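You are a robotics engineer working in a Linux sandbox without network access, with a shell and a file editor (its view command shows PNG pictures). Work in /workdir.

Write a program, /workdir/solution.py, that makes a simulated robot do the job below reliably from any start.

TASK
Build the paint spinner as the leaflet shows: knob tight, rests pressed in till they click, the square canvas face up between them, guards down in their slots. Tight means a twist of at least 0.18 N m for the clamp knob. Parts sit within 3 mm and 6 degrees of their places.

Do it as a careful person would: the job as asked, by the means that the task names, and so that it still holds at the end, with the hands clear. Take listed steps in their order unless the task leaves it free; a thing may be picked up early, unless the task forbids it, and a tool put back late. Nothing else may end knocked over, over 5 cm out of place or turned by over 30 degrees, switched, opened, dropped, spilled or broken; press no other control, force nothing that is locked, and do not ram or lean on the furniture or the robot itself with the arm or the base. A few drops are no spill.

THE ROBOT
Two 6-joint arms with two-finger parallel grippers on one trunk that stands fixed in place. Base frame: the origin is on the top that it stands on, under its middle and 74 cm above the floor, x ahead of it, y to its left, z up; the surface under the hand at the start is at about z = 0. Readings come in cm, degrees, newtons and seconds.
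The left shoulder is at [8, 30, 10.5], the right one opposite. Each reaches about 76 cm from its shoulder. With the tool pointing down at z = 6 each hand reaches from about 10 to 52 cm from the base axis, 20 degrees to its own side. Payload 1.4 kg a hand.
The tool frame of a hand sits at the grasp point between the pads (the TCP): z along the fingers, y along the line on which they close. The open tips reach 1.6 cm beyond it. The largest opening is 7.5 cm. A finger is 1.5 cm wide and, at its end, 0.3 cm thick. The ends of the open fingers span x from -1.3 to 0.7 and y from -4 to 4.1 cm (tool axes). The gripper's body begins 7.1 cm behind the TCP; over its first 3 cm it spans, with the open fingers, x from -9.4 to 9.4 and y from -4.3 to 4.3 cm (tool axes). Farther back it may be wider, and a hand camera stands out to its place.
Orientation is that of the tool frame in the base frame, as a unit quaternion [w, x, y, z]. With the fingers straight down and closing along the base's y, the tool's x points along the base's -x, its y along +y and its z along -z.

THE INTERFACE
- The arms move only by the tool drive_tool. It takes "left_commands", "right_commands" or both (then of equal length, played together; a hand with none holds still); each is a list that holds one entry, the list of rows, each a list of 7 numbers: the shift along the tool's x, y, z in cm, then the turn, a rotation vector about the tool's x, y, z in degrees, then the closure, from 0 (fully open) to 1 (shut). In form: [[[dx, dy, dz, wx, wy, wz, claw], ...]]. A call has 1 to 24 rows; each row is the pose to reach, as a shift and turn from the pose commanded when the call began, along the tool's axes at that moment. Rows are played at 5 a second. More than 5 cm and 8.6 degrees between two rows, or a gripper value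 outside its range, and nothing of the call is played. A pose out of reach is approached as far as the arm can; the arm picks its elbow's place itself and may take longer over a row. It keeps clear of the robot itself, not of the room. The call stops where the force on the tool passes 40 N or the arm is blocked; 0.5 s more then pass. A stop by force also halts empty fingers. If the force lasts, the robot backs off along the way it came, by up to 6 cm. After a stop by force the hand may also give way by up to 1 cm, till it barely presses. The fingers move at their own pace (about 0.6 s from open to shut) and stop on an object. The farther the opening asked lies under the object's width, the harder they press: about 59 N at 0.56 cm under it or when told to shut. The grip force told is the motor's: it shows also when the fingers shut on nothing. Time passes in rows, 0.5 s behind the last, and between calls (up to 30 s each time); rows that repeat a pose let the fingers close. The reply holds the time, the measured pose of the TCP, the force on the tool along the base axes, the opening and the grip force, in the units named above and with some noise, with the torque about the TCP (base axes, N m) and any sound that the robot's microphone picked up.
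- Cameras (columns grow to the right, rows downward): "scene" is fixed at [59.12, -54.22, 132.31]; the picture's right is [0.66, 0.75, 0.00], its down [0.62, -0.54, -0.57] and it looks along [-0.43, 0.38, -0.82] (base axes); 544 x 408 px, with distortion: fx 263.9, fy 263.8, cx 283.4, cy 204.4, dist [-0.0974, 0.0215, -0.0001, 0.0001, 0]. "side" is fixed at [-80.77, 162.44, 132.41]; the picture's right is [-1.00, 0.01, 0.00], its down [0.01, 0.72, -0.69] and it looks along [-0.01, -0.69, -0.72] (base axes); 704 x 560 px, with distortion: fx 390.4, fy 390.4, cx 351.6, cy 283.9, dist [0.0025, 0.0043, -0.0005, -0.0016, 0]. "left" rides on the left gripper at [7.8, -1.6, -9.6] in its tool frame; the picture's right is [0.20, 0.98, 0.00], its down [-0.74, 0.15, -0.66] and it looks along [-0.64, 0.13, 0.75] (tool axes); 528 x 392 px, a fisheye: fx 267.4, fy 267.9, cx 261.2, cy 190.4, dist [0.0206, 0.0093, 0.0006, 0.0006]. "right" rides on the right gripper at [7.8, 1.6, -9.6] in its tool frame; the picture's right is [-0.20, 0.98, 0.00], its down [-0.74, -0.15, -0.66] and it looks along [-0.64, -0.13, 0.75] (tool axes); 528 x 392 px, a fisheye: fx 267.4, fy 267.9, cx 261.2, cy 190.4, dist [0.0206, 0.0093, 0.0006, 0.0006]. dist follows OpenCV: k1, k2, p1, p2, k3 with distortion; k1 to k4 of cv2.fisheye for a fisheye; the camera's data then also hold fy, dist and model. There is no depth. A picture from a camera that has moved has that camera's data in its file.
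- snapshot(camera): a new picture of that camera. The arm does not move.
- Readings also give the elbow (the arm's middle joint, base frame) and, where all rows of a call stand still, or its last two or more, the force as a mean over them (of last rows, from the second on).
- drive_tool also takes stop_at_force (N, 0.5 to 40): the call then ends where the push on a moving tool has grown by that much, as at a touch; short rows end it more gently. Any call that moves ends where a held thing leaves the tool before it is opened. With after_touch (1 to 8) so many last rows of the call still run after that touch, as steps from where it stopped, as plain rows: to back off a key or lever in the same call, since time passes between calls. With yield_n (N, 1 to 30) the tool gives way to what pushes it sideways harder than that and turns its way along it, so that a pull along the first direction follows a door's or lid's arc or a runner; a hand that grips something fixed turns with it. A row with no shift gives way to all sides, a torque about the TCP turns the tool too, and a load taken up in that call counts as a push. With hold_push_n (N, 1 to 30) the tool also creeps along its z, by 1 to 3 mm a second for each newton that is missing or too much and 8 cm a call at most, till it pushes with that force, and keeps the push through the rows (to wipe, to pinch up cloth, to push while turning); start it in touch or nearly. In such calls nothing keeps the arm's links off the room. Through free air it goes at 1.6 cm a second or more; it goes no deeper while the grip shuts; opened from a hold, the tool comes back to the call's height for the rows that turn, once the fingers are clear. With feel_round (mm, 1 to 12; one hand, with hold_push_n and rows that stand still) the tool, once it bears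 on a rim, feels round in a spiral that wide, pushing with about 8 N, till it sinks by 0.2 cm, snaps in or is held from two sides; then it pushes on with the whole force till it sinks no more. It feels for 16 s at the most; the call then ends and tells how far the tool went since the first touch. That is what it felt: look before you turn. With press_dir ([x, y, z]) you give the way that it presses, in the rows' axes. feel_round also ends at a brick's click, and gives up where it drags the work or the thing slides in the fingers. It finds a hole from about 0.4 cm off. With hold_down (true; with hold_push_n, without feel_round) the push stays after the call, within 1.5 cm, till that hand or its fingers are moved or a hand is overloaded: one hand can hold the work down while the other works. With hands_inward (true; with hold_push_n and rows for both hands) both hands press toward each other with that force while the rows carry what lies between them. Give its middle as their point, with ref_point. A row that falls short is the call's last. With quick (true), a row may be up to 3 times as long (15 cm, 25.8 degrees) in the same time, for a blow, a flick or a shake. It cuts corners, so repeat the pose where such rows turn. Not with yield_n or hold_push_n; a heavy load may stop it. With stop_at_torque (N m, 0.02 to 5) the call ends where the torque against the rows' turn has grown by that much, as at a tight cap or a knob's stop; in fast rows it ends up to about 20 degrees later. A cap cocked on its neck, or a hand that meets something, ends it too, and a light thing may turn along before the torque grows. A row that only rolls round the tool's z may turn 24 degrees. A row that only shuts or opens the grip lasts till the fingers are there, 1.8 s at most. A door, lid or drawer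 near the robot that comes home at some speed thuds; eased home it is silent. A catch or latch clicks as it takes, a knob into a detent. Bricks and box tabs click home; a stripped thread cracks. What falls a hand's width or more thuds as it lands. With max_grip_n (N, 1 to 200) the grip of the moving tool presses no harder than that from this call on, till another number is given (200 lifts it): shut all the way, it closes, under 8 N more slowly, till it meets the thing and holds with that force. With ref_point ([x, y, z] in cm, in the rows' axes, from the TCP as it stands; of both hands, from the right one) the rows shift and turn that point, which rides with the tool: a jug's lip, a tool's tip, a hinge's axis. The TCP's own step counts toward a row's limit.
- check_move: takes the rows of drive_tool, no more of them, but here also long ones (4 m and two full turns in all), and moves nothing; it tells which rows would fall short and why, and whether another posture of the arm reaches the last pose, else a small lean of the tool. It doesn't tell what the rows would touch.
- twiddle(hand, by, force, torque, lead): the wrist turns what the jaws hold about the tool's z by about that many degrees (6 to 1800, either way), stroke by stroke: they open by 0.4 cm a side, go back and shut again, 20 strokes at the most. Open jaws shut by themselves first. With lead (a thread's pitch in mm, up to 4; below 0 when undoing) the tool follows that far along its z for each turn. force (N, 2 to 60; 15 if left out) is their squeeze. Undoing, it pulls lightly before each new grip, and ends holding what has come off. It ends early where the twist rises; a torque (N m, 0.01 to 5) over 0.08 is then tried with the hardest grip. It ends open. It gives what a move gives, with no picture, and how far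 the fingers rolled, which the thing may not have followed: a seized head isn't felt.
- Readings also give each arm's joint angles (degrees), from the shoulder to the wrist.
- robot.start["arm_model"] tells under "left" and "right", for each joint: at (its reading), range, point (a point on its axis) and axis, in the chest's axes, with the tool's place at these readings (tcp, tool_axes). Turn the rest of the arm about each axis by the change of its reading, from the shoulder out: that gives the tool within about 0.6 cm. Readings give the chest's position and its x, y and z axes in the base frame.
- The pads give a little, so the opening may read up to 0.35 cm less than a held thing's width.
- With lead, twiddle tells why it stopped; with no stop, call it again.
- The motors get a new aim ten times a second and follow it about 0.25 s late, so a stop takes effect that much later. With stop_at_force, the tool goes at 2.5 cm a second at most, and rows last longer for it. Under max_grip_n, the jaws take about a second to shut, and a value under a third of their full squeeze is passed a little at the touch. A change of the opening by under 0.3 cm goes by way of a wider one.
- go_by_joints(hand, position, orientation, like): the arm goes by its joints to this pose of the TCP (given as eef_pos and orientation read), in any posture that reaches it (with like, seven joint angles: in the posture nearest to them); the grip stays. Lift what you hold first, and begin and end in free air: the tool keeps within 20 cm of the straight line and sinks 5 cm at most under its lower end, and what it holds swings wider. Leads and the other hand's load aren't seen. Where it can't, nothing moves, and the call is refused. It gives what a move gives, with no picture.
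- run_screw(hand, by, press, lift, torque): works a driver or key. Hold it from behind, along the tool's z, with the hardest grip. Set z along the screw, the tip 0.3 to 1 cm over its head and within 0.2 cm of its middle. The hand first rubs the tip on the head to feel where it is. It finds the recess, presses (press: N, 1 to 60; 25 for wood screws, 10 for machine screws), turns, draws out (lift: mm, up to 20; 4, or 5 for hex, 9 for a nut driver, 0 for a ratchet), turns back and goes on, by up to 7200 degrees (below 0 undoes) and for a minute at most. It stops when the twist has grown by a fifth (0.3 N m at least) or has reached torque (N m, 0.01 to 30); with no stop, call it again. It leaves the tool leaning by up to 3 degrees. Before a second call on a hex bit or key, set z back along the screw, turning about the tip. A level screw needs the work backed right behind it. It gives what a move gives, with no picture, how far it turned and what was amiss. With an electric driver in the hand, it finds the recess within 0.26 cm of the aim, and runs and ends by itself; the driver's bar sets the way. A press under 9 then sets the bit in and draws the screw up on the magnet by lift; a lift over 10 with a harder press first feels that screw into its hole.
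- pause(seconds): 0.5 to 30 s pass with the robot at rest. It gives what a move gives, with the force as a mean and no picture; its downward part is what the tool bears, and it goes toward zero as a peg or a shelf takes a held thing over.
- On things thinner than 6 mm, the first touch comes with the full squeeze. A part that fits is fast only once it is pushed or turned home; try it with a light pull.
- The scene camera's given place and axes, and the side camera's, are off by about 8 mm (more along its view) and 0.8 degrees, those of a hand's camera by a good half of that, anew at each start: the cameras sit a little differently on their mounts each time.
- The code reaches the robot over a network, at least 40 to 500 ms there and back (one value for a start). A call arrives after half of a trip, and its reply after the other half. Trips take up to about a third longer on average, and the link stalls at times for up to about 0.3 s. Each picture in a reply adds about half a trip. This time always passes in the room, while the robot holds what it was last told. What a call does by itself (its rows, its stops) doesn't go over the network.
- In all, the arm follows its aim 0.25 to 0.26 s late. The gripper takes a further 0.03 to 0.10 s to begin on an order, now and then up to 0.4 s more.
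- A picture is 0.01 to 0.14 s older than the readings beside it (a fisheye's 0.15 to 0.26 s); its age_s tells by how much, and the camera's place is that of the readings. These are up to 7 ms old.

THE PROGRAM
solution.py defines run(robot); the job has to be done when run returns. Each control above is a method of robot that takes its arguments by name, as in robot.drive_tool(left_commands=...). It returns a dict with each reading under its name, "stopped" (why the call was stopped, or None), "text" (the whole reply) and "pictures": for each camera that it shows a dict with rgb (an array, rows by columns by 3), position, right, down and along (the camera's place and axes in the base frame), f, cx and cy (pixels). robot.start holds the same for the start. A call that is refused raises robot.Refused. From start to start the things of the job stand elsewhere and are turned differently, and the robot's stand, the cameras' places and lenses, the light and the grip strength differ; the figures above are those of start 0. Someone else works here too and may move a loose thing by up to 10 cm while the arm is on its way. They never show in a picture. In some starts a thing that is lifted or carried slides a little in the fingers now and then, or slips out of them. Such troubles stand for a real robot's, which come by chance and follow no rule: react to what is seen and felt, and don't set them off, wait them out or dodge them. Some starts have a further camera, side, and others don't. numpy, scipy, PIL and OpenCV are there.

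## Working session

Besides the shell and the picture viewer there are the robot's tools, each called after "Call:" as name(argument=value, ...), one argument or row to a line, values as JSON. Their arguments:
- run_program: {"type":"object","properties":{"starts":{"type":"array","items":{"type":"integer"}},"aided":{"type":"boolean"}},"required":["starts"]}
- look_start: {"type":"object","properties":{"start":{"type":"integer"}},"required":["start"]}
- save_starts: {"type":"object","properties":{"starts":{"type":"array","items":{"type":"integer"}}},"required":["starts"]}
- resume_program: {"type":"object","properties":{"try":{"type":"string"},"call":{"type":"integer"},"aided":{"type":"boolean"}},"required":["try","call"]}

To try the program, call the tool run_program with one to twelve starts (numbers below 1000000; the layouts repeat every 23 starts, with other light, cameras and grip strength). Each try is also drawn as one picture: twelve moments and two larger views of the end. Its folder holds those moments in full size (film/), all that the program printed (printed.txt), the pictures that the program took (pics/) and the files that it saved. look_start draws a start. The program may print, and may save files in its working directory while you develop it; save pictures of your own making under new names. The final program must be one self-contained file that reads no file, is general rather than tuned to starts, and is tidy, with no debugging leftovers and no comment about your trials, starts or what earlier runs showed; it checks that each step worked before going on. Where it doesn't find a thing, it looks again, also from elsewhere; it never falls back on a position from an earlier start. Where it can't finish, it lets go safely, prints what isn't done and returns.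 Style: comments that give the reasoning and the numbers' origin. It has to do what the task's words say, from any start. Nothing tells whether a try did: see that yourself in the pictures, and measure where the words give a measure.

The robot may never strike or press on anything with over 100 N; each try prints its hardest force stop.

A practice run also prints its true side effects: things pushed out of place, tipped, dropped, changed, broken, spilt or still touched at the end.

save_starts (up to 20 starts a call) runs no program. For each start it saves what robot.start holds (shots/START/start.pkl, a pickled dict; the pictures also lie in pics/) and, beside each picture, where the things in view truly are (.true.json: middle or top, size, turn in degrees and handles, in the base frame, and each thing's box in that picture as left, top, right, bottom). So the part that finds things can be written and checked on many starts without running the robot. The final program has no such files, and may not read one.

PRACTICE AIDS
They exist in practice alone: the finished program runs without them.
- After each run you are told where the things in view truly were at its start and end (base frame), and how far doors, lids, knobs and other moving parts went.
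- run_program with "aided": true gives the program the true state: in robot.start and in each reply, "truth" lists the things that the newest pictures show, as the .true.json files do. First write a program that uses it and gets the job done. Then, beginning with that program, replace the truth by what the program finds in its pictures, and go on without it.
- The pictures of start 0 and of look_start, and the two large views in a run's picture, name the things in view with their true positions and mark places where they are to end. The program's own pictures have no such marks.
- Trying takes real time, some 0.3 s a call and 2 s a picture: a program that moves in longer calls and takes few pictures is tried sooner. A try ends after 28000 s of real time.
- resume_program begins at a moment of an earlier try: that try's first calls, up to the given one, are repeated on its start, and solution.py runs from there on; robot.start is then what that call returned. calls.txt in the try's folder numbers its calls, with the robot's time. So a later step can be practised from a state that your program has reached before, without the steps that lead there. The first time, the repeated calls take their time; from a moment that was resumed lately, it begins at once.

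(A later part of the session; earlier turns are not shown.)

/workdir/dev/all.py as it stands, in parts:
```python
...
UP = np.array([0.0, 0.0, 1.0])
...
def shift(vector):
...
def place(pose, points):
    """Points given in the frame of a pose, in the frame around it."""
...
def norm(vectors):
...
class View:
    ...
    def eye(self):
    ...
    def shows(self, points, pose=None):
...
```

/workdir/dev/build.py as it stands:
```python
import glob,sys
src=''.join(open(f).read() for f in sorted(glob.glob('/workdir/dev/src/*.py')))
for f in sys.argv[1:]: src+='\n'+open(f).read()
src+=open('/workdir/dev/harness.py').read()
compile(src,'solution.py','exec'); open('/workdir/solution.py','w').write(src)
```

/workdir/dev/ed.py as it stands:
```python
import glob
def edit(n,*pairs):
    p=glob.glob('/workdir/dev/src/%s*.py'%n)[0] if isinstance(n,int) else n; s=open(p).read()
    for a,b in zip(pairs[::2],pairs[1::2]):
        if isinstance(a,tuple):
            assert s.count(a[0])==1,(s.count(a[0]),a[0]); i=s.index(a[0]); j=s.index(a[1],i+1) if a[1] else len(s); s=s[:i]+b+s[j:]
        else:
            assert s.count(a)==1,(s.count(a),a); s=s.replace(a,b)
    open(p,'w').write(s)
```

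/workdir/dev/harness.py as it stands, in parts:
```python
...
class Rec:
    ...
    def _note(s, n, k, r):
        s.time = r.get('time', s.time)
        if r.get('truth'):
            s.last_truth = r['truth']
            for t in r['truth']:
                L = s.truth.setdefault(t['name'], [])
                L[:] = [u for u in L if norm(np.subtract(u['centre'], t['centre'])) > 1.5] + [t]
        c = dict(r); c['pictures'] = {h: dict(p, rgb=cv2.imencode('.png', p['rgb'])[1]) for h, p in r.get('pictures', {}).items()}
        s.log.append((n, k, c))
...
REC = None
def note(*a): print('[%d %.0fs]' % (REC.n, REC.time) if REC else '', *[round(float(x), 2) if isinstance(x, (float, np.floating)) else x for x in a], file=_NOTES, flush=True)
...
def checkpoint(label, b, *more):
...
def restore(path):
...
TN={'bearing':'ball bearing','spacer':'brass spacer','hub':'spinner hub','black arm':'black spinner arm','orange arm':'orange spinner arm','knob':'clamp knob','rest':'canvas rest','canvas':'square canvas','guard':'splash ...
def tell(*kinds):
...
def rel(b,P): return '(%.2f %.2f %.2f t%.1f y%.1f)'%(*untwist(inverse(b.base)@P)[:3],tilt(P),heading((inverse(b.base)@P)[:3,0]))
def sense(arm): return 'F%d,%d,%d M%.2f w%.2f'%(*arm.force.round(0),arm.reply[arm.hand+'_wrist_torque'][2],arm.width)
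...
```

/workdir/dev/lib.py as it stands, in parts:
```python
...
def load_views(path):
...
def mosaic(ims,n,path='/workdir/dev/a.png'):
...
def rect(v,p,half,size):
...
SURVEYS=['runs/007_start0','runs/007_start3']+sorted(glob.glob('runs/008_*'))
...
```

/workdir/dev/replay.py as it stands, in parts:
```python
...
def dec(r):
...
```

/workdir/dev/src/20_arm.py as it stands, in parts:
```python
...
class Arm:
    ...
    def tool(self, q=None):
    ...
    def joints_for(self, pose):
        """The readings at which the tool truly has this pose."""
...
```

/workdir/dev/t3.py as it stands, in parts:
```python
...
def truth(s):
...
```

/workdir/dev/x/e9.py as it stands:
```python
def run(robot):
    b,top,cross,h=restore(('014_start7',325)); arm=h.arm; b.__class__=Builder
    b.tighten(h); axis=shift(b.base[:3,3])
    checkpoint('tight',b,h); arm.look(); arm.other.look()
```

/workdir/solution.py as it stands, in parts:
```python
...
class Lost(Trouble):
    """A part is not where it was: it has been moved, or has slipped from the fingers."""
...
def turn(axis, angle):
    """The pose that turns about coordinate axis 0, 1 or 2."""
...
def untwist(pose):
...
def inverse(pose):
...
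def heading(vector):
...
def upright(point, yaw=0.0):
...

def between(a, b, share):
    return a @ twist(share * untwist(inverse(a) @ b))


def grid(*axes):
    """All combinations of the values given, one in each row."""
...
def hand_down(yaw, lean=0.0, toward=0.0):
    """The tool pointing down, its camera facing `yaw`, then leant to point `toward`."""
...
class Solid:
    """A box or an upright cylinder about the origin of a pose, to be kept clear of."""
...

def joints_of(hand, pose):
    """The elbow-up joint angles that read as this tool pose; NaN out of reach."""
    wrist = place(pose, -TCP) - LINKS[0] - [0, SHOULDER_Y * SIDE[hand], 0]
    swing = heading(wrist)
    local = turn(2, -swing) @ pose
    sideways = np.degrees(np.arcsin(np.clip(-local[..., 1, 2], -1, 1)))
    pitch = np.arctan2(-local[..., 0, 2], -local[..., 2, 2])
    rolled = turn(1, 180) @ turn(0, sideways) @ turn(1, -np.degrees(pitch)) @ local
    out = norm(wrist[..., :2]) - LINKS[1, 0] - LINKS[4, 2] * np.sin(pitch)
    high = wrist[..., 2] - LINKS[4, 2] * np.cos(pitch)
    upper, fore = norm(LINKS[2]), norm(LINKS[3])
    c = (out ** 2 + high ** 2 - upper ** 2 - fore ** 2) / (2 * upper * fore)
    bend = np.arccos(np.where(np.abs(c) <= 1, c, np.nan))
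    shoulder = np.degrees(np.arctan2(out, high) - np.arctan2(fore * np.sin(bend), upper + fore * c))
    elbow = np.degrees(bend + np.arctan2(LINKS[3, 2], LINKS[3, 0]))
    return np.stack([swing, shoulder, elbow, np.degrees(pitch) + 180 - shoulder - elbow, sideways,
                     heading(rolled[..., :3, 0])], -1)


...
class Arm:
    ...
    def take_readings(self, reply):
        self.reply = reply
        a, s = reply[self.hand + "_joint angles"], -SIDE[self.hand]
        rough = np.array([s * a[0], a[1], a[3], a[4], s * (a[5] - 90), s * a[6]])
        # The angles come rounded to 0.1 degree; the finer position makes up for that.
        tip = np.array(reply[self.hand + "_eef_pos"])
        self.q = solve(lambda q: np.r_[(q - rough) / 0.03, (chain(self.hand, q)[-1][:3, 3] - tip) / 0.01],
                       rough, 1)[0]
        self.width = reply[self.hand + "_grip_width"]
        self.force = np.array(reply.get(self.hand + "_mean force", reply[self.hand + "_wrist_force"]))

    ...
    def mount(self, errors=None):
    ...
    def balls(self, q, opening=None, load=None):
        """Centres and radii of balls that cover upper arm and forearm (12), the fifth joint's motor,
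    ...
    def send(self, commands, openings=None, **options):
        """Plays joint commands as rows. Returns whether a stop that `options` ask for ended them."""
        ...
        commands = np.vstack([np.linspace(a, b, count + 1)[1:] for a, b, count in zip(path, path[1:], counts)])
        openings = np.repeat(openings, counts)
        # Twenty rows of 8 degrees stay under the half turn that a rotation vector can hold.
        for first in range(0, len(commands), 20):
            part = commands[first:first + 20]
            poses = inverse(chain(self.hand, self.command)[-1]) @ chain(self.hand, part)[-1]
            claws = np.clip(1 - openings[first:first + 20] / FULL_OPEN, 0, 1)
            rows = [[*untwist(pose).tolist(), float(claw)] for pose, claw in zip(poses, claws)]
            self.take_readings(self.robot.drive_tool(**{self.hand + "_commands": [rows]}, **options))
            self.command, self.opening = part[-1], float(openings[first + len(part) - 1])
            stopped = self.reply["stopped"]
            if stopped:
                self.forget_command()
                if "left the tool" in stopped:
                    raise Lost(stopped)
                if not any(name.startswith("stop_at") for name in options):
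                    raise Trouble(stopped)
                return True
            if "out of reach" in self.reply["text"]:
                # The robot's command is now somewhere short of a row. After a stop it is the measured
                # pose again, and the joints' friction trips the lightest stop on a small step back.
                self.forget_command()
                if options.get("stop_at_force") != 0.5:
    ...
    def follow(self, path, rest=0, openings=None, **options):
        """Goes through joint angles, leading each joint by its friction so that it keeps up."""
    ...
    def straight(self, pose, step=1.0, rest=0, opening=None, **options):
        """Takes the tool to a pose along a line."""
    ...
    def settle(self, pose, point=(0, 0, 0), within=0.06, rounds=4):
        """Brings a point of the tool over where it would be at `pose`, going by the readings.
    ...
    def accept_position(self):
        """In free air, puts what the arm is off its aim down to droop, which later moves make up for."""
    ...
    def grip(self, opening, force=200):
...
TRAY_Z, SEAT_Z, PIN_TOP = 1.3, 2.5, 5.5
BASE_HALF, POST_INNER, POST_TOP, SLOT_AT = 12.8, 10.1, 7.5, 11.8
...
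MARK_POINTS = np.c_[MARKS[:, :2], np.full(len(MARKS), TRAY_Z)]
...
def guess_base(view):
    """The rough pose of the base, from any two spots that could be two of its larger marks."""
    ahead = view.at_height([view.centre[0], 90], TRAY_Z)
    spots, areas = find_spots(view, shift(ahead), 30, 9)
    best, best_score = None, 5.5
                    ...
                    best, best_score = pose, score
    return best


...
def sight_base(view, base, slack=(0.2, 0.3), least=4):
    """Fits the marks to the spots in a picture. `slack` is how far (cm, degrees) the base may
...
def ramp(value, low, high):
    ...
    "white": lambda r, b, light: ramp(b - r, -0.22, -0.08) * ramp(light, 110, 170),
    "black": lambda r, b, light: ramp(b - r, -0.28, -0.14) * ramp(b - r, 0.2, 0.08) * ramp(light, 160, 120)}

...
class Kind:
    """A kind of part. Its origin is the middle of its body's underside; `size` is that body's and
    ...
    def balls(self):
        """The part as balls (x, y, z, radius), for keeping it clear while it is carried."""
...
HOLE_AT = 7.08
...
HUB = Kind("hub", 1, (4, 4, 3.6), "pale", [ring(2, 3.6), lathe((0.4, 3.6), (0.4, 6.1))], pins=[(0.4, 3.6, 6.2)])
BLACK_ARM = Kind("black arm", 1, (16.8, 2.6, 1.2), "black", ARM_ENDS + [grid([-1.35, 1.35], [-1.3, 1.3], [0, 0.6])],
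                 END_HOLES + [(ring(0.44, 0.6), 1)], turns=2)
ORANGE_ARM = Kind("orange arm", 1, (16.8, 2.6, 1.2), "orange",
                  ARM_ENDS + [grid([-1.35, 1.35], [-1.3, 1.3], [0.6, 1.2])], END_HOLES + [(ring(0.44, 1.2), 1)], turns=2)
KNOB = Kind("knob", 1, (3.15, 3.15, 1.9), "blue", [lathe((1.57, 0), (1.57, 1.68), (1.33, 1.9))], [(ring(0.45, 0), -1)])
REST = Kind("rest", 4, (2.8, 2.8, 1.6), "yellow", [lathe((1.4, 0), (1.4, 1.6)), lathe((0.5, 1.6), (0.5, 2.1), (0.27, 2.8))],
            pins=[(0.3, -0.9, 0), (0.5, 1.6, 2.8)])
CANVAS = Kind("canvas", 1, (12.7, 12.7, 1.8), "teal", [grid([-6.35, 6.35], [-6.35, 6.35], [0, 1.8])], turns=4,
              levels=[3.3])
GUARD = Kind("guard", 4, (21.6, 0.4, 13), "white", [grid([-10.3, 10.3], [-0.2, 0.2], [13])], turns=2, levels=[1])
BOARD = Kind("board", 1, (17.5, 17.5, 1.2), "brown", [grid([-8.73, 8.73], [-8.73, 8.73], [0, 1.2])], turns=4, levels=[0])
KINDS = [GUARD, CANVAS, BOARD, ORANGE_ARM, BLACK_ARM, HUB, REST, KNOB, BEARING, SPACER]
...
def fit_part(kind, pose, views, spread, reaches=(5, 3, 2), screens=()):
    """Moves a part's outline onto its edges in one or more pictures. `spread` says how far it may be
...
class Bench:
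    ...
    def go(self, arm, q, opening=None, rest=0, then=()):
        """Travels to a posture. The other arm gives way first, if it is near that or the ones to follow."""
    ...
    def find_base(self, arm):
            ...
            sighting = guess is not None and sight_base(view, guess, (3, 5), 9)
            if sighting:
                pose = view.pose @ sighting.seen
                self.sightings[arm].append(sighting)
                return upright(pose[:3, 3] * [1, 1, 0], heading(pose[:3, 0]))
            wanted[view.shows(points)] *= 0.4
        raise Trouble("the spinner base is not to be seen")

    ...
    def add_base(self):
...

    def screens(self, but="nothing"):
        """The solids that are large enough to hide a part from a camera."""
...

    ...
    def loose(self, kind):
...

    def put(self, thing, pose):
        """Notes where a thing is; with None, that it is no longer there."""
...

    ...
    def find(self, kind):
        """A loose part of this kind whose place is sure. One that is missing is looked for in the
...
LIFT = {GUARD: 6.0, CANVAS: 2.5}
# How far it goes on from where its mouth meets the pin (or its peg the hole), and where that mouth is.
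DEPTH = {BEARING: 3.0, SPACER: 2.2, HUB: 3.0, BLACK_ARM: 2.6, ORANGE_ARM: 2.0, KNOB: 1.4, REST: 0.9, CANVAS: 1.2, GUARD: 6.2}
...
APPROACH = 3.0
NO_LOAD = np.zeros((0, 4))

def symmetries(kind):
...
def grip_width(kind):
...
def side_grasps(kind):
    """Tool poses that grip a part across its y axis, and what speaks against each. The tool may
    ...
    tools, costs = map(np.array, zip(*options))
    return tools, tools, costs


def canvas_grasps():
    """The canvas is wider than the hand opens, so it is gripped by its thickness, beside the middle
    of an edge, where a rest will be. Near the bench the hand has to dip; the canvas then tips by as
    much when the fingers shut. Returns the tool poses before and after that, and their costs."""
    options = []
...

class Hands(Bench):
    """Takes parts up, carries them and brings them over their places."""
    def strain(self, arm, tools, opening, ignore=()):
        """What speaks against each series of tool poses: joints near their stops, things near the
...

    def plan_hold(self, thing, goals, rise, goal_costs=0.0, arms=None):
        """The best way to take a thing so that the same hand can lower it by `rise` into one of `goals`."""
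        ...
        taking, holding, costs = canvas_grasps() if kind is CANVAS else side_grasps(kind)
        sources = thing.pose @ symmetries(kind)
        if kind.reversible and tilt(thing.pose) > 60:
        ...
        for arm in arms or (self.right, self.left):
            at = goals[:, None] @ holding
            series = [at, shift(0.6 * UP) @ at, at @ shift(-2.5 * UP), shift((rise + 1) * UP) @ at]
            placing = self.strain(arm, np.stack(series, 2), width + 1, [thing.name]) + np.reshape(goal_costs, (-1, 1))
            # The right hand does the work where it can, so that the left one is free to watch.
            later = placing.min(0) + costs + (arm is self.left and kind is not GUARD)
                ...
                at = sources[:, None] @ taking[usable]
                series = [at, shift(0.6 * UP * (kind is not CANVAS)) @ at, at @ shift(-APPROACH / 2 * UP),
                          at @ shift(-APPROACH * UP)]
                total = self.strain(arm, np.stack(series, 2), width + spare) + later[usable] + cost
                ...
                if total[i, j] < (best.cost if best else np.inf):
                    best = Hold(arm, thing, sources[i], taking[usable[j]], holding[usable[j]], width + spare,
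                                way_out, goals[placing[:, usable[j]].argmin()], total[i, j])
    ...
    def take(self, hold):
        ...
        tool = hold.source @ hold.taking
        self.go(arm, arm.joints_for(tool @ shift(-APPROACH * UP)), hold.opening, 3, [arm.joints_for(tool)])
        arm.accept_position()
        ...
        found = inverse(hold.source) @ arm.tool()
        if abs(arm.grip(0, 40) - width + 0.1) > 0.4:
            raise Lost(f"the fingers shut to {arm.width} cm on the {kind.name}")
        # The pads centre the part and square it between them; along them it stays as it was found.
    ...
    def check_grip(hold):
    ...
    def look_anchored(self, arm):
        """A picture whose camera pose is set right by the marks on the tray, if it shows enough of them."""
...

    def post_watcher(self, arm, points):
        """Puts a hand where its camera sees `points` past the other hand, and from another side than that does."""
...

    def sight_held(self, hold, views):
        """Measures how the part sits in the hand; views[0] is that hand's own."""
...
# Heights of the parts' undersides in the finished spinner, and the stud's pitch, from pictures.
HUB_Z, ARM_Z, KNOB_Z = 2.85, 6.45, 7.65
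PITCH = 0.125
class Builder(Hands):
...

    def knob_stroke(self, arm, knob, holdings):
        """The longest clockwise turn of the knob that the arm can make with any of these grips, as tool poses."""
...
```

```bash
cd /workdir
cat > /tmp/e.py <<'E'
import sys; sys.path.insert(0,'/workdir/dev')
from ed import edit
edit(70,"(0.3 if count < 2 else 0.05)","0.8","max_grip_n=15","max_grip_n=30","count > 18","count > 16",
"rows = np.vstack([arm.aim, arm.aim, back[2::3], back[-1], back[-1], back[-1], back[-1]])","rows = np.vstack([back[0], back[0], back[0], back[2::3], back[-1], back[-1], back[-1]])",
"np.r_[np.full(len(rows) - 1, 4.4), 0]","np.r_[0, 0, np.full(len(rows) - 3, 4.4), 0]",
"                back = back[np.abs(back[:, 5] - arm.aim[5]).argmin():]\n","                back = np.vstack([arm.joints_for(shift(0.8 * UP) @ arm.tool(arm.aim)), back[np.abs(back[:, 5] - arm.aim[5]).argmin() + 1:]])\n",
"            if is_tight or","            checkpoint('stroke', self, hold, stroke)\n            if is_tight or")
E
python3 /tmp/e.py; python3 dev/build.py dev/x/e9.py
```

```text
(no output)
```

Call:
resume_program(
  try="014_start7",
  call=325,
  aided=true,
)

```text
start 7: the program ran to its end; ended at 777 s after 31 calls; force stops 0; side effects: spin knob is still touched; picture: runs/017_start7/film.png
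truly, at the start (base frame, cm): spinner base middle [39.6, -20.1, 3.8], turned -87.0 degrees; ball bearing middle [20.0, -15.6, 0.4], turned 5.0 degrees; brass spacer middle [28.2, -41.2, 1.9], turned -172.0 degrees; spinner hub middle [12.5, -42.0, 3.1], turned 99.0 degrees; black spinner arm middle [22.2, 7.3, 0.6], turned 62.0 degrees; orange spinner arm middle [10.9, -12.7, 0.6], turned -118.0 degrees; square canvas middle [45.4, -48.7, 4.2], turned -103.0 degrees; splash guard middle [44.3, 14.6, 7.5], turned 1.0 degrees; splash guard middle [44.4, 10.6, 7.5], turned 1.0 degrees; splash guard middle [44.5, 6.6, 7.5], turned 1.0 degrees; splash guard middle [44.5, 2.6, 7.5], turned 1.0 degrees; clamp knob middle [33.6, -53.8, 2.2], turned 79.0 degrees; canvas rest middle [22.7, -45.8, 2.2], turned 79.0 degrees; canvas rest middle [21.6, -51.5, 2.2], turned 79.0 degrees; canvas rest middle [27.3, -52.6, 2.2], turned 79.0 degrees; short divider middle [41.5, 28.8, 0.5], turned -90.0 degrees
truly, at the end (base frame, cm): spinner base middle [39.6, -20.1, 3.8], turned -87.0 degrees; ball bearing middle [39.6, -20.1, 2.9], turned -29.0 degrees; spinner hub middle [39.5, -20.2, 6.0], turned 113.0 degrees; black spinner arm middle [39.5, -20.3, 7.1], turned -44.0 degrees; orange spinner arm middle [39.5, -20.3, 7.1], turned -132.0 degrees; square canvas middle [45.4, -48.7, 4.2], turned -103.0 degrees; splash guard middle [44.3, 14.6, 7.5], turned 1.0 degrees; splash guard middle [44.4, 10.6, 7.5], turned 1.0 degrees; splash guard middle [44.5, 6.6, 7.5], turned 1.0 degrees; splash guard middle [44.5, 2.6, 7.5], turned 1.0 degrees; clamp knob middle [39.5, -20.2, 8.7], turned 108.0 degrees; canvas rest middle [28.4, -46.9, 2.2], turned 79.0 degrees; guard stand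 middle [44.4, 8.6, 2.0], turned -89.0 degrees; paint spinner leaflet middle [64.7, -25.0, 13.3], turned -90.0 degrees; spinner parts board middle [28.9, -46.6, 0.6], turned -101.0 degrees; canvas block middle [45.4, -48.7, 2.4], turned 77.0 degrees
```

```bash
cd /workdir; d=$(ls -d runs/* | tail -1); echo $d; grep -v CHECKP $d/notes.txt | cut -c1-200 
```

```text
runs/017_start7
[325 659s] stroke 25 34 [-0.01  0.1  -0.99] [[ 19.48  18.61  86.52  74.03  -7.47 -77.17]
 [ 12.19  18.22  87.03  74.62   4.29  80.42]]
[325 659s] block 70 0.71 3.59 [-57.61  21.18 127.53 -43.09 -18.3  -69.42]
[328 668s]  turned 120 10.36 F1,-2,14 M0.04 w3.10  | kno -0.1,0.1 z8.4 y7 t0 | bla -0.1,0.0 z6.4 y-31 t0 | hub -0.1,0.0 z2.9 y127 t0
[330 678s]  turned 285 10.26 F2,1,12 M0.07 w3.10  | kno -0.1,0.1 z8.3 y-159 t0 | bla -0.1,0.1 z6.4 y-32 t0 | hub -0.1,0.1 z2.9 y127 t0
[332 686s]  turned 450 10.18 F1,0,13 M0.03 w3.07  | kno -0.1,0.0 z8.2 y38 t1 | bla -0.0,-0.1 z6.3 y-33 t1 | hub -0.1,0.0 z2.8 y126 t1
[334 694s]  turned 615 10.14 F0,-2,11 M0.04 w3.10  | kno -0.1,0.0 z8.2 y-127 t1 | bla -0.1,-0.1 z6.4 y-34 t1 | hub -0.1,-0.1 z2.8 y126 t1
[336 703s]  turned 780 10.12 F2,-1,13 M0.00 w3.10  | kno -0.2,0.0 z8.1 y68 t1 | bla -0.1,-0.1 z6.4 y-34 t1 | hub -0.1,0.0 z2.8 y125 t1
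[338 711s]  turned 945 10.02 F0,-1,11 M0.02 w3.10  | kno -0.2,0.0 z8.1 y-97 t1 | bla -0.1,-0.1 z6.4 y-35 t1 | hub -0.1,0.0 z2.8 y124 t1
[340 719s]  turned 1110 10.01 F2,-1,12 M0.03 w3.07  | kno -0.1,0.0 z8.0 y97 t1 | bla -0.1,-0.1 z6.4 y-36 t1 | hub -0.1,-0.1 z2.8 y122 t1
[342 727s]  turned 1275 9.91 F2,-1,13 M0.04 w3.10  | kno -0.1,-0.1 z8.0 y-68 t0 | bla -0.1,-0.1 z6.4 y-36 t0 | hub -0.1,-0.1 z2.9 y122 t0
[344 736s]  turned 1440 9.86 F1,-1,13 M0.04 w3.07  | kno -0.2,0.0 z7.9 y127 t1 | bla -0.1,-0.1 z6.4 y-37 t1 | hub -0.1,0.0 z2.8 y121 t1
[346 744s]  turned 1605 9.84 F1,-1,11 M-0.01 w3.10  | kno -0.1,0.0 z7.8 y-38 t1 | bla -0.2,-0.1 z6.4 y-38 t0 | hub -0.1,0.0 z2.8 y120 t0
[348 752s]  turned 1770 9.71 F0,-1,11 M0.06 w3.07  | kno -0.1,-0.1 z7.8 y157 t1 | bla -0.1,-0.1 z6.4 y-38 t1 | hub -0.1,-0.1 z2.8 y119 t1
[350 760s]  turned 1935 9.66 F1,0,12 M0.01 w3.10  | kno -0.2,0.0 z7.7 y-9 t1 | bla -0.1,-0.1 z6.4 y-39 t1 | hub -0.1,0.0 z2.8 y118 t1
[352 769s]  turned 2100 9.62 F2,0,12 M0.06 w3.07  | kno -0.1,-0.1 z7.7 y-174 t1 | bla -0.2,-0.1 z6.4 y-40 t0 | hub -0.1,-0.1 z2.8 y117 t0
[354 776s] stopped: stopped in row 8 (right hand): the torque grew by the amount asked; the commanded pose is now the measured one
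[354 776s]  turned 2265 9.52 F-3,0,1 M-0.02 w3.07  | kno -0.1,-0.1 z7.7 y103 t1 | bla -0.1,-0.2 z6.5 y-48 t1 | hub -0.1,-0.1 z2.9 y109 t1
[356 776s] real 209 cpu 2 {'drive_tool': 205, 'snapshot': 2}
```

```bash
cd /workdir
tail -3 runs/017_start7/calls.txt; head -2 runs/017_start7/calls.txt; cat > /tmp/a.py <<'E'
import sys; sys.path.insert(0,'dev')
from lib import *
ims=[]
for p in SURVEYS[2:8]:
    D=load_views(p); g=D['truth']['splash guard']; c=place(D['W'],np.array(min(g,key=lambda t:t['centre'][1])['centre']))
    V=[v for v in D['V'] if v.shows(c+np.array([[10,0,6],[-10,0,6],[0,0,-5]])).all()]
    v=max(V,key=lambda v:(c[1]-v.eye[1])/norm(c-v.eye)**2); ims.append(rect(v,c,15,380)[0])
mosaic(ims,3)
E
python3 /tmp/a.py
```

```text
354 776.4 s drive_tool
355 776.5 s snapshot
356 776.7 s snapshot
1 2.5 s drive_tool
2 4.5 s drive_tool
```

View /workdir/dev/a.png

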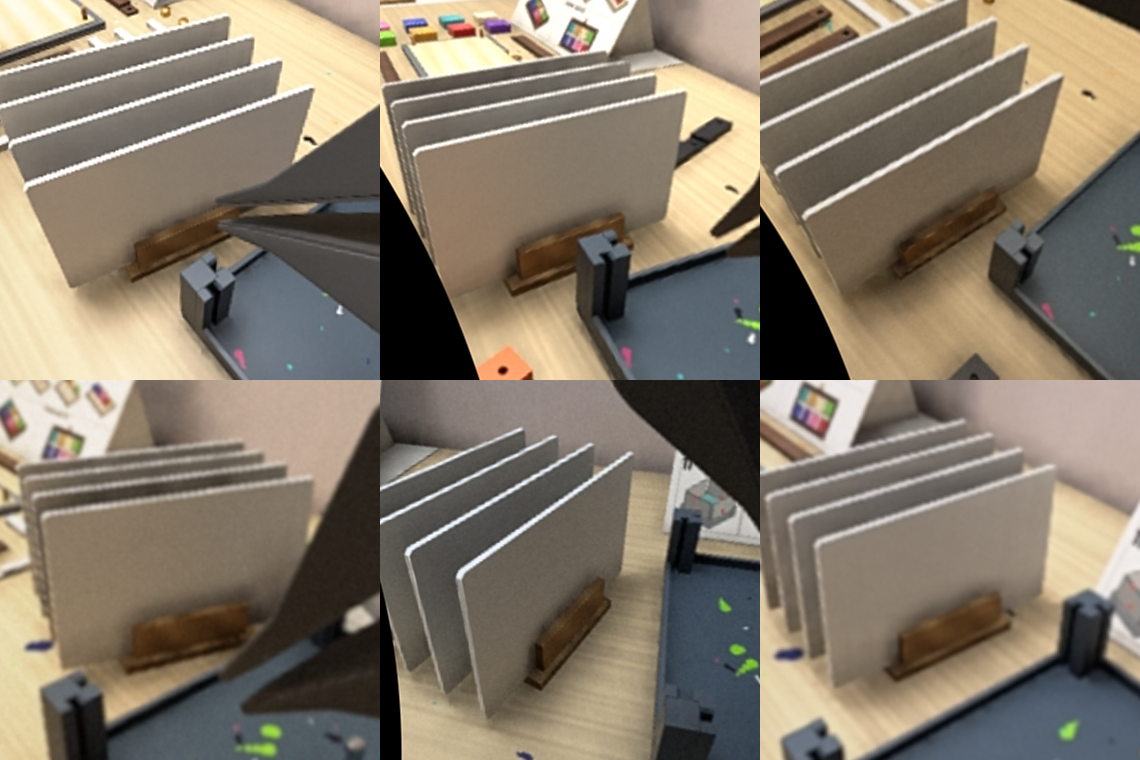

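```bash
cd /workdir && cat > /tmp/e.py <<'E'
import sys; sys.path.insert(0,'/workdir/dev')
from ed import edit
edit(40,'''ramp(light, 160, 120)}''','''ramp(light, 160, 120),
    "any": lambda r, b, light: np.ones_like(light)}''',
'BOARD = Kind(','''# In the stand a guard is told by its bright top edge. Once it is free, its whole outline counts.
GUARD_FACE = Kind("guard", 4, GUARD.size, "any", [grid([-10.8, 10.8], [-0.2, 0.2], [0, 13])], turns=2)
BOARD = Kind(''')
edit(50,'''    def screens(self''','''    def move_base(self, base):
        """The base has been shifted, and with it all that is built onto it."""
        note('BASE MOVED', untwist(inverse(self.base) @ base))
        base = flattened(base)
        for thing in [thing for thing in self.things if thing.is_built_in]:
            self.put(thing, base @ inverse(self.base) @ thing.pose)
        self.base = base
        self.add_base()

    def screens(self''',
'''                pose = view.pose @ sighting.seen
                self.sightings[arm].append(sighting)
                return upright(pose[:3, 3] * [1, 1, 0], heading(pose[:3, 0]))
''','''                self.sightings[arm].append(sighting)
                return flattened(view.pose @ sighting.seen)
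''',
'''    def put(self''','''    def built(self, *kinds):
        return [thing for kind in kinds for thing in self.things if thing.kind is kind and thing.is_built_in]

    def put(self''')
edit(10,'''def between(''','''def flattened(pose):
    """The upright pose on the bench under a pose."""
    return upright(pose[:3, 3] * [1, 1, 0], heading(pose[:3, 0]))


def between(''')
edit('/workdir/dev/harness.py',"[], {}","[], {a: [] for a in b.arms}")
edit(60,("# How far it goes on from","NO_LOAD ="),'''# From how far the hand comes in, and goes out, along its fingers.
APPROACH = {CANVAS: 4.6, GUARD: 4.0}
# The height of the point that meets the pin or the hole first.
MOUTH = {ORANGE_ARM: 0.6, REST: -0.9}
''',
"    return tools, tools, costs\n","    return tools, tools, tools, costs\n",
("    much when the fingers shut.","class Hands"),'''    much when the fingers shut. Where it has to dip over the rests too, the far edge is set down first."""
    options = []
    for side, (along, slant), roll, dip, last_dip in itertools.product(
            (-1, 1), [(4, -15), (4, 0), (4.2, 15), (4.6, 30), (5.1, 45)], (-90, 90), range(4, 25, 4), (0, 2.5, 5, 8)):
        at = upright([-5.1, side * along, 0.9], -side * slant)
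        taking, holding, leaving = (at @ hand_down(0, 90 - d) @ turn(2, roll) @ shift([0.6, 0, -0.3]) for d in (dip, 0, last_dip))
        rests = place(leaving @ inverse(holding) @ symmetries(CANVAS), [6.35, 0, 0])
        options.append((taking, holding, shift(-rests[:, 2].min() * UP) @ leaving, (dip / 12) ** 2 + (last_dip / 4) ** 2))
    return map(np.array, zip(*options))


class Seat:
    """Where a part may end: `places` in the frame of the bench under its `carrier` (a built-in thing, or else
    the base), what speaks against each, and the `depth` that it slides down from where it first meets it."""

    def __init__(self, bench, carrier, places, depth, costs=0.0):
        self.bench, self.carrier, self.places, self.depth = bench, carrier, places.reshape(-1, 4, 4), depth
        self.costs = np.zeros(len(self.places)) + costs

    @property
    def frame(self):
        return flattened(self.carrier.pose) if self.carrier else self.bench.base


class Hold:
    """How a part is to be taken and where to, and then how it sits in the hand. `taking`, `holding` and
    `leaving` are the tool's poses relative to the part before the grip, in it and after it."""

    def __init__(self, arm, thing, source, grasp, opening, way_out, seat, spot, cost):
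        self.arm, self.thing, self.kind, self.source = arm, thing, thing.kind, source
        self.taking, self.holding, self.leaving = grasp
        self.opening, self.way_out, self.seat, self.spot, self.cost = opening, way_out, seat, spot, cost
        self.in_tool = inverse(self.holding)
        self.in_camera = inverse(arm.mount()) @ self.in_tool
        self.mouth = MOUTH.get(self.kind, 0) * UP

    @property
    def pose(self):
        return self.arm.tool() @ self.in_tool

    @property
    def goal(self):
        """The part's pose when the fingers are to open."""
        return self.seat.frame @ self.spot @ self.leaving @ inverse(self.holding)

    @property
    def height(self):
        return place(self.pose, self.mouth)[2] - place(self.goal, self.mouth)[2]

    def tool_at(self, height):
        return shift(height * UP) @ self.goal @ inverse(self.in_tool)


''',
("    def plan_hold(","        sources = thing"),'''    def plan_hold(self, thing, seat, arms=None):
        """The best way to take a thing so that the same hand can lower it into its seat, or None."""
        kind, best, back = thing.kind, None, shift(-APPROACH.get(thing.kind, 3.0) / 2 * UP)
        taking, holding, leaving, costs = canvas_grasps() if kind is CANVAS else side_grasps(kind)
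''',
("            at = goals[:, None] @ holding","            # The right hand"),'''            at = seat.frame @ seat.places[:, None] @ leaving
            series = [at, shift(0.6 * UP) @ at, at @ back @ back, shift((seat.depth + 2.5) * UP) @ at]
            placing = self.strain(arm, np.stack(series, 2), width + 1, [thing.name]) + seat.costs[:, None]
''',
'''at @ shift(-APPROACH / 2 * UP),
                          at @ shift(-APPROACH * UP)]''',"at @ back, at @ back @ back]",
("                    best = Hold(","        return best"),'''                    k = usable[j]
                    best = Hold(arm, thing, sources[i], (taking[k], holding[k], leaving[k]), width + spare, way_out,
                                seat, seat.places[placing[:, k].argmin()], total[i, j])
''',
"shift(-APPROACH * UP)), hold.opening","shift(-APPROACH.get(kind, 3.0) * UP)), hold.opening",
"        if abs(arm.grip(0, 40) - width + 0.1) > 0.4:\n",
'''        if kind is CANVAS:
            arm.straight(shift(-8 * tool[2, 2] * UP) @ arm.tool(arm.aim), 0.4, 2, 0, max_grip_n=10)
        if abs(arm.grip(0, 50) - width + 0.1) > 0.4:
''',
("        if sighting:\n            note('anchor'","    def post_watcher"),'''        if not sighting:
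            guess = guess_base(view)
            sighting = guess is not None and sight_base(view, flattened(guess), (1, 0.5), 7)
        if sighting:
            off = place(view.pose @ sighting.seen, MARK_POINTS) - place(self.base, MARK_POINTS)
            note('anchor', arm.hand, sighting.marks, off.mean(0))
            if norm(off[:, :2]).max() > 0.5 and sighting.marks >= 7:
                self.move_base(view.pose @ sighting.seen)
            view.pose, view.doubt = self.base @ inverse(sighting.seen), 0.04
        return view

''',
("    def sight_held(",None),'''    def refit(self, thing, views, screens=()):
        """Follows a built-in part that may have shifted or turned a little. Returns how well it fits."""
        kind = GUARD_FACE if thing.kind is GUARD else thing.kind
        screens = [*screens, *self.screens(kind.name), *(self.solids[other.name] for other in self.built(KNOB, REST)
                                                         if other is not thing)]
        pose, score = fit_part(kind, thing.pose, views, [0.25, 0.25, 0.2, 1, 1, 0.01 if kind.is_round else 5], (8, 5, 3, 2), screens)
        note('refit', kind.name, score, rel(self, pose), tell(thing.kind))
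        if score > 0.25:
            self.put(thing, pose)
        return score

    def sight_held(self, hold, views):
        """Measures how the part sits in the hand; views[0] is that hand's own."""
        kind, start = GUARD_FACE if hold.kind is GUARD else hold.kind, views[0].pose @ hold.in_camera
        across = np.abs(hold.in_tool[1, :3])
        spread = np.r_[0.25 - 0.12 * across, 1 + 3 * across] * [1, 1, 1, 1, 1, 0.01 if kind.is_round else 1]
        pose, score = fit_part(kind, start, views, spread, (8, 5, 3, 2, 1.5), self.screens() + [hold.arm])
        note('held', kind.name, score, untwist(inverse(start) @ pose), rel(self, pose), tell(hold.kind))
        hold.in_camera, hold.in_tool = inverse(views[0].pose) @ pose, inverse(hold.arm.tool()) @ pose
        return score

    def bring(self, hold, height):
        """Moves the held part through free air till its mouth is exactly over its place."""
        hold.arm.straight(hold.tool_at(height), 0.7, 3)
        hold.arm.settle(hold.tool_at(height), place(hold.in_tool, hold.mouth), 0.05)

    def slide(self, hold, height, step=0.4, **options):
        """Takes the held part straight down or up."""
        arm = hold.arm
        tool = arm.tool(arm.aim)
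        way = place(hold.goal, hold.mouth) + height * UP - place(tool @ hold.in_tool, hold.mouth)
        stopped = arm.straight(shift(way) @ tool, step, 2, **options)
        note('slide', height, rel(self, hold.pose), sense(arm), tell(hold.kind))
        return stopped

    def carry(self, hold):
        """Carries the part over its place and posts the other hand to watch."""
        arm, corners = hold.arm, hold.kind.balls()[:, :3]
        self.go(arm, arm.joints_for(hold.tool_at(hold.seat.depth + 2.5)), None, 2, [arm.joints_for(hold.tool_at(0))])
        self.check_grip(hold)
        arm.accept_position()
        self.post_watcher(arm.other, place(shift(-UP) @ hold.pose, self.rng.permutation(corners)[:16]))

    def aim(self, hold):
        views = [self.look_anchored(arm) for arm in (hold.arm, hold.arm.other)]
        self.sight_held(hold, views)
        if hold.seat.carrier and hold.height > hold.seat.depth + 1.5:
            body = Solid(hold.pose @ shift(hold.kind.middle), hold.kind.size / 2)
            self.refit(hold.seat.carrier, views, [hold.arm, body])

    def insert(self, hold):
        arm, depth = hold.arm, hold.seat.depth
        self.aim(hold)
        self.bring(hold, depth + 0.5)
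        self.aim(hold)
        self.bring(hold, depth + 0.3)
        checkpoint('hover ' + hold.kind.name, self, hold)
        self.slide(hold, depth - 0.6)
        if hold.height > depth - 0.3 or FEEL:
            arm.send(np.array([arm.command] * 2), hold_push_n=6, feel_round=4)
            note('felt', rel(self, hold.pose), sense(arm), tell(hold.kind))
            arm.send(np.array([arm.command] * 2))
            note('still', rel(self, hold.pose), sense(arm), tell(hold.kind))

    def lower(self, hold):
        self.slide(hold, -0.4)
        self.slide(hold, hold.height + 0.1)

    def let_go(self, hold):
        arm, kind = hold.arm, hold.kind
        arm.grip(grip_width(kind) + 1.2)
        arm.load = NO_LOAD
        arm.straight(arm.tool(arm.aim) @ shift(-APPROACH.get(kind, 3.0) * UP), 0.8, 2)
        arm.accept_position()
''')
edit(70,'''    def knob_stroke(''','''    def install(self, hold, finish=None):
        note('==', hold.thing.name, hold.arm.hand, hold.cost, hold.taking[:3, 2], hold.taking[:3, 3], hold.opening, rel(self, hold.goal))
        self.take(hold)
        self.carry(hold)
        self.insert(hold)
        (finish or self.lower)(hold)
        self.let_go(hold)
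        hold.thing.is_built_in = True
        self.put(hold.thing, hold.seat.frame @ hold.spot)
        views = [self.look_anchored(arm) for arm in (hold.arm, hold.arm.other)]
        for thing in {hold.thing, *self.built(BLACK_ARM, ORANGE_ARM)}:
            self.refit(thing, views, [hold.arm])
        checkpoint('done ' + hold.kind.name, self)

    def press_in(self, hold):
        for height in (-0.3, -0.9, -1.5, -2.1, -2.7):
            self.slide(hold, height)
            if "click" in hold.arm.reply["text"]:
                break
        self.slide(hold, 0.1)

    def knob_stroke(''',"HUB_Z, ARM_Z, KNOB_Z = 2.85, 6.45, 7.65","HUB_Z, ARM_Z, KNOB_Z, CANVAS_Z = 2.85, 6.45, 7.65, 9.25")
E
python3 /tmp/e.py; cat > dev/x/e10.py <<'E'
FEEL=False
def run(robot):
    global FEEL
    b,h,stroke=restore(('017_start7',354)); arm=h.arm; b.sightings={a:[] for a in b.arms}
    axis=shift(arm.tool()[:3,3]*0+place(arm.tool()@inverse(side_grasps(KNOB)[0][15]),np.zeros(3))); T=arm.tool()
    for a in range(4,44,4):
        arm.follow([arm.joints_for(axis@turn(2,-a)@inverse(axis)@T)],2); note('more',a,sense(arm),tell(KNOB,BLACK_ARM,HUB))
        if abs(arm.reply[arm.hand+'_wrist_torque'][2])>.42: break
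    arm.follow([arm.q],1); h.mouth=0*UP; b.let_go(h); arm.other.straight(arm.other.tool()@shift(-5*UP),1)
    h.thing.is_built_in=True; b.put(h.thing,b.base@shift([-.1,0,7.65]))
    V=[b.look_anchored(a) for a in b.arms]
    for th in b.built(BLACK_ARM,ORANGE_ARM):
        t=REC.truth[TN[th.kind.name]][-1]; b.put(th,upright(th.pose[:3,3],t['yaw'])); b.refit(th,V,[arm])
    for i,(th,x) in enumerate(itertools.product(b.built(BLACK_ARM,ORANGE_ARM),(-HOLE_AT,HOLE_AT))):
        FEEL=i==3
        b.install(b.plan_hold(b.find(REST),Seat(b,th,shift([x+.25*FEEL,0,KNOB_Z])@symmetries(REST),.9)),b.press_in)
    FEEL=False; c=b.find(CANVAS)
    note('best canvas',rel(b,b.plan_hold(c,Seat(b,None,shift(CANVAS_Z*UP)@symmetries(HUB),1.2)).goal))
    h=b.plan_hold(c,Seat(b,th,shift(CANVAS_Z*UP)@symmetries(CANVAS),1.2))
    if h: b.install(h)
    for yaw in (0,-90,90,180):
        s=Seat(b,None,turn(2,yaw)@shift([SLOT_AT,0,TRAY_Z])@turn(2,90)@symmetries(GUARD),POST_TOP-TRAY_Z)
        H=[h for h in [b.plan_hold(g,s) for g in b.loose(GUARD)] if h]; note('guards',yaw,[round(h.cost,1) for h in H])
        if H: b.install(min(H,key=lambda h:h.cost))
E
python3 dev/build.py dev/x/e10.py; cat > dev/fake.py <<'E'
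# kinematic stand-in that only checks that the code runs: python3 dev/fake.py run call
import pickle,numpy as np,time,sys; sys.path.insert(0,'/workdir/dev')
from replay import dec
G={};exec(compile(open('solution.py').read().replace('raise Lost(','str('),'solution.py','exec'),G)
L=pickle.load(open('runs/%s/log.pkl'%sys.argv[1],'rb'))
class F:
    is_replay=True; Refused=ValueError
    def __init__(s):
        s.start=dec(L[0][2]); s.r=[r for n,k,r in L if n=='drive_tool'][-1]; s.r['stopped']=None; s.T={}
        s.pics={h:dec(r)['pictures'][h] for n,k,r in L[-2:] for h in r['pictures']}; s.start['pictures']=s.pics; s.start.update({k:v for k,v in s.r.items() if k!='pictures'})
        s.M={}
        for h in G['SIDE']:
            a=G['Arm'](s,h,{}); s.T[h]=G['chain'](h,a.q)[-1]; s.M[h]=a.read_mount
    def drive_tool(s,**k):
        for h in G['SIDE']:
            if h+'_commands' in k:
                r=np.array(k[h+'_commands'][0][-1]); s.T[h]=s.T[h]@G['twist'](r[:6]); q=G['joints_of'](h,s.T[h]); g=-G['SIDE'][h]
                s.r.update({h+'_joint angles':[g*q[0],q[1],0,q[2],q[3],90+g*q[4],g*q[5]],h+'_eef_pos':s.T[h][:3,3],h+'_grip_width':7.5*(1-r[6])}); s.r['time']+=len(k[h+'_commands'][0])/5+.7
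        return dict(s.r)
    def snapshot(s,camera):
        C=s.T[camera]@s.M[camera]; return {'pictures':{camera:dict(s.pics[camera],rgb=s.pics[camera]['rgb']*0,position=C[:3,3],right=C[:3,0],down=C[:3,1],along=C[:3,2])}}
G['run'](F())
E
time python3 dev/fake.py 017_start7 2>&1 | grep -v -e more -e slide -e refit -e held -e sight -e CHECK -e gripp | cut -c1-160
```

```text
Traceback (most recent call last):
  File "/workdir/dev/fake.py", line 22, in <module>
    G['run'](F())
    ~~~~~~~~^^^^^
  File "solution.py", line 1899, in run
    try: _run(REC)
         ~~~~^^^^^
  File "solution.py", line 1812, in run
ValueError: not enough values to unpack (expected 3, got 2)
real	0m0.668s
user	0m0.677s
sys	0m0.103s
```

```bash
cd /workdir && sed -i 's/b,h,stroke=restore/b,h=restore/' dev/x/e10.py && python3 dev/build.py dev/x/e10.py; sed -i "s/^G\['run'\]/def _f(s,k): return s.loose(k)[0]\nG['Bench'].find=_f\nG['run']/" dev/fake.py; time python3 dev/fake.py 017_start7 2>&1 | grep -v -e more -e slide -e refit -e held -e sight -e CHECK -e gripp | cut -c1-160
```

```text
[370 796s] == rest 115 right 0.0 [ 0.1   0.   -0.99] [-0.33  0.    2.  ] 5.0 (-4.90 5.18 7.65 t0.0 y27.9)
[405 859s] == rest 117 right 0.08 [ 0.21  0.   -0.98] [-0.38  0.    2.03] 5.0 (4.75 -5.19 7.65 t0.0 y-2.1)
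[448 926s] == rest 116 right 0.08 [ 0.21  0.   -0.98] [-0.38  0.    2.03] 5.0 (5.01 4.84 7.65 t0.0 y13.9)
[490 999s] == rest 118 right 0.0 [ 0.1   0.   -0.99] [-0.33  0.    2.  ] 5.0 (-5.37 -5.16 7.65 t0.0 y-1.1)
[514 1036s] felt (-5.12 -5.14 7.80 t1.0 y-0.7) F-3,0,1 M-0.02 w0.00 
[515 1037s] still (-5.12 -5.14 7.80 t1.0 y-0.7) F-3,0,1 M-0.02 w0.00 
[525 1052s] best canvas (-0.03 -0.03 9.52 t2.5 y60.0)
[525 1052s] == canvas 104 right 5.23 [ 0.98  0.   -0.21] [-5.39 -3.4   0.96] 2.9 (-0.12 -0.10 9.53 t2.5 y43.9)
[554 1101s] guards 0 [np.float64(3.9)]
[554 1101s] == guard 100 left 3.86 [ 0.95  0.   -0.31] [-4.74  0.   11.42] 2.6 (11.80 0.00 1.30 t0.0 y-90.0)
[597 1177s] guards -90 [np.float64(1.5), np.float64(2.1), np.float64(1.0)]
[597 1177s] == guard 101 right 0.98 [ 0.67  0.   -0.74] [-1.9   0.   11.96] 2.6 (0.00 -11.80 1.30 t0.0 y0.0)
[638 1252s] guards 90 [np.float64(1.5), np.float64(1.4)]
[638 1252s] == guard 103 left 1.41 [ 0.74  0.   -0.67] [-1.87  0.   11.88] 2.6 (0.00 11.80 1.30 t0.0 y-0.0)
[671 1308s] guards 180 [np.float64(0.9)]
[671 1308s] == guard 102 left 0.91 [ 0.67  0.   -0.74] [-1.9   0.   11.96] 2.6 (-11.80 0.00 1.30 t0.0 y-90.0)
[705 1369s] real 102 cpu 98 {'drive_tool': 0, 'snapshot': 0}
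real	1m42.747s
user	1m37.420s
sys	0m0.978s
```

Call:
resume_program(
  try="017_start7",
  call=354,
  aided=true,
)

```text
start 7: the program ran to its end; ended at 1065 s after 153 calls; force stops 1, the hardest at 43 N; side effects: spin rest is still touched; picture: runs/018_start7/film.png
truly, at the start (base frame, cm): spinner base middle [39.6, -20.1, 3.8], turned -87.0 degrees; ball bearing middle [20.0, -15.6, 0.4], turned 5.0 degrees; brass spacer middle [28.2, -41.2, 1.9], turned -172.0 degrees; spinner hub middle [12.5, -42.0, 3.1], turned 99.0 degrees; black spinner arm middle [22.2, 7.3, 0.6], turned 62.0 degrees; orange spinner arm middle [10.9, -12.7, 0.6], turned -118.0 degrees; square canvas middle [45.4, -48.7, 4.2], turned -103.0 degrees; splash guard middle [44.3, 14.6, 7.5], turned 1.0 degrees; splash guard middle [44.4, 10.6, 7.5], turned 1.0 degrees; splash guard middle [44.5, 6.6, 7.5], turned 1.0 degrees; splash guard middle [44.5, 2.6, 7.5], turned 1.0 degrees; clamp knob middle [33.6, -53.8, 2.2], turned 79.0 degrees; canvas rest middle [22.7, -45.8, 2.2], turned 79.0 degrees; canvas rest middle [21.6, -51.5, 2.2], turned 79.0 degrees; canvas rest middle [27.3, -52.6, 2.2], turned 79.0 degrees; short divider middle [41.5, 28.8, 0.5], turned -90.0 degrees
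truly, at the end (base frame, cm): spinner base middle [39.6, -20.1, 3.8], turned -87.0 degrees; spinner hub middle [39.1, -20.3, 6.1], turned 91.0 degrees; black spinner arm middle [38.8, -20.5, 7.2], turned -64.0 degrees; orange spinner arm middle [38.8, -20.5, 7.2], turned -155.0 degrees; square canvas middle [45.4, -48.7, 4.2], turned -103.0 degrees; splash guard middle [44.3, 14.6, 7.5], turned 1.0 degrees; splash guard middle [44.4, 10.6, 7.5], turned 1.0 degrees; splash guard middle [44.5, 6.6, 7.5], turned 1.0 degrees; splash guard middle [44.5, 2.6, 7.5], turned 1.0 degrees; clamp knob middle [38.5, -20.6, 8.7], turned 72.0 degrees; canvas rest middle [41.4, -27.0, 9.0], turned 119.0 degrees; canvas rest middle [35.3, -14.6, 9.1], turned 136.0 degrees; canvas rest middle [32.7, -23.4, 7.2], turned 147.0 degrees; spinner parts board middle [29.0, -46.7, 0.6], turned -100.0 degrees; canvas block middle [45.4, -48.7, 2.4], turned 77.0 degrees; paint spinner leaflet middle [64.7, -25.0, 13.3], turned -90.0 degrees
 row 3 (right hand): the force on the tool passed its limit at 43 N (the readings are from after the stop); the commanded pose is now the measured one
```

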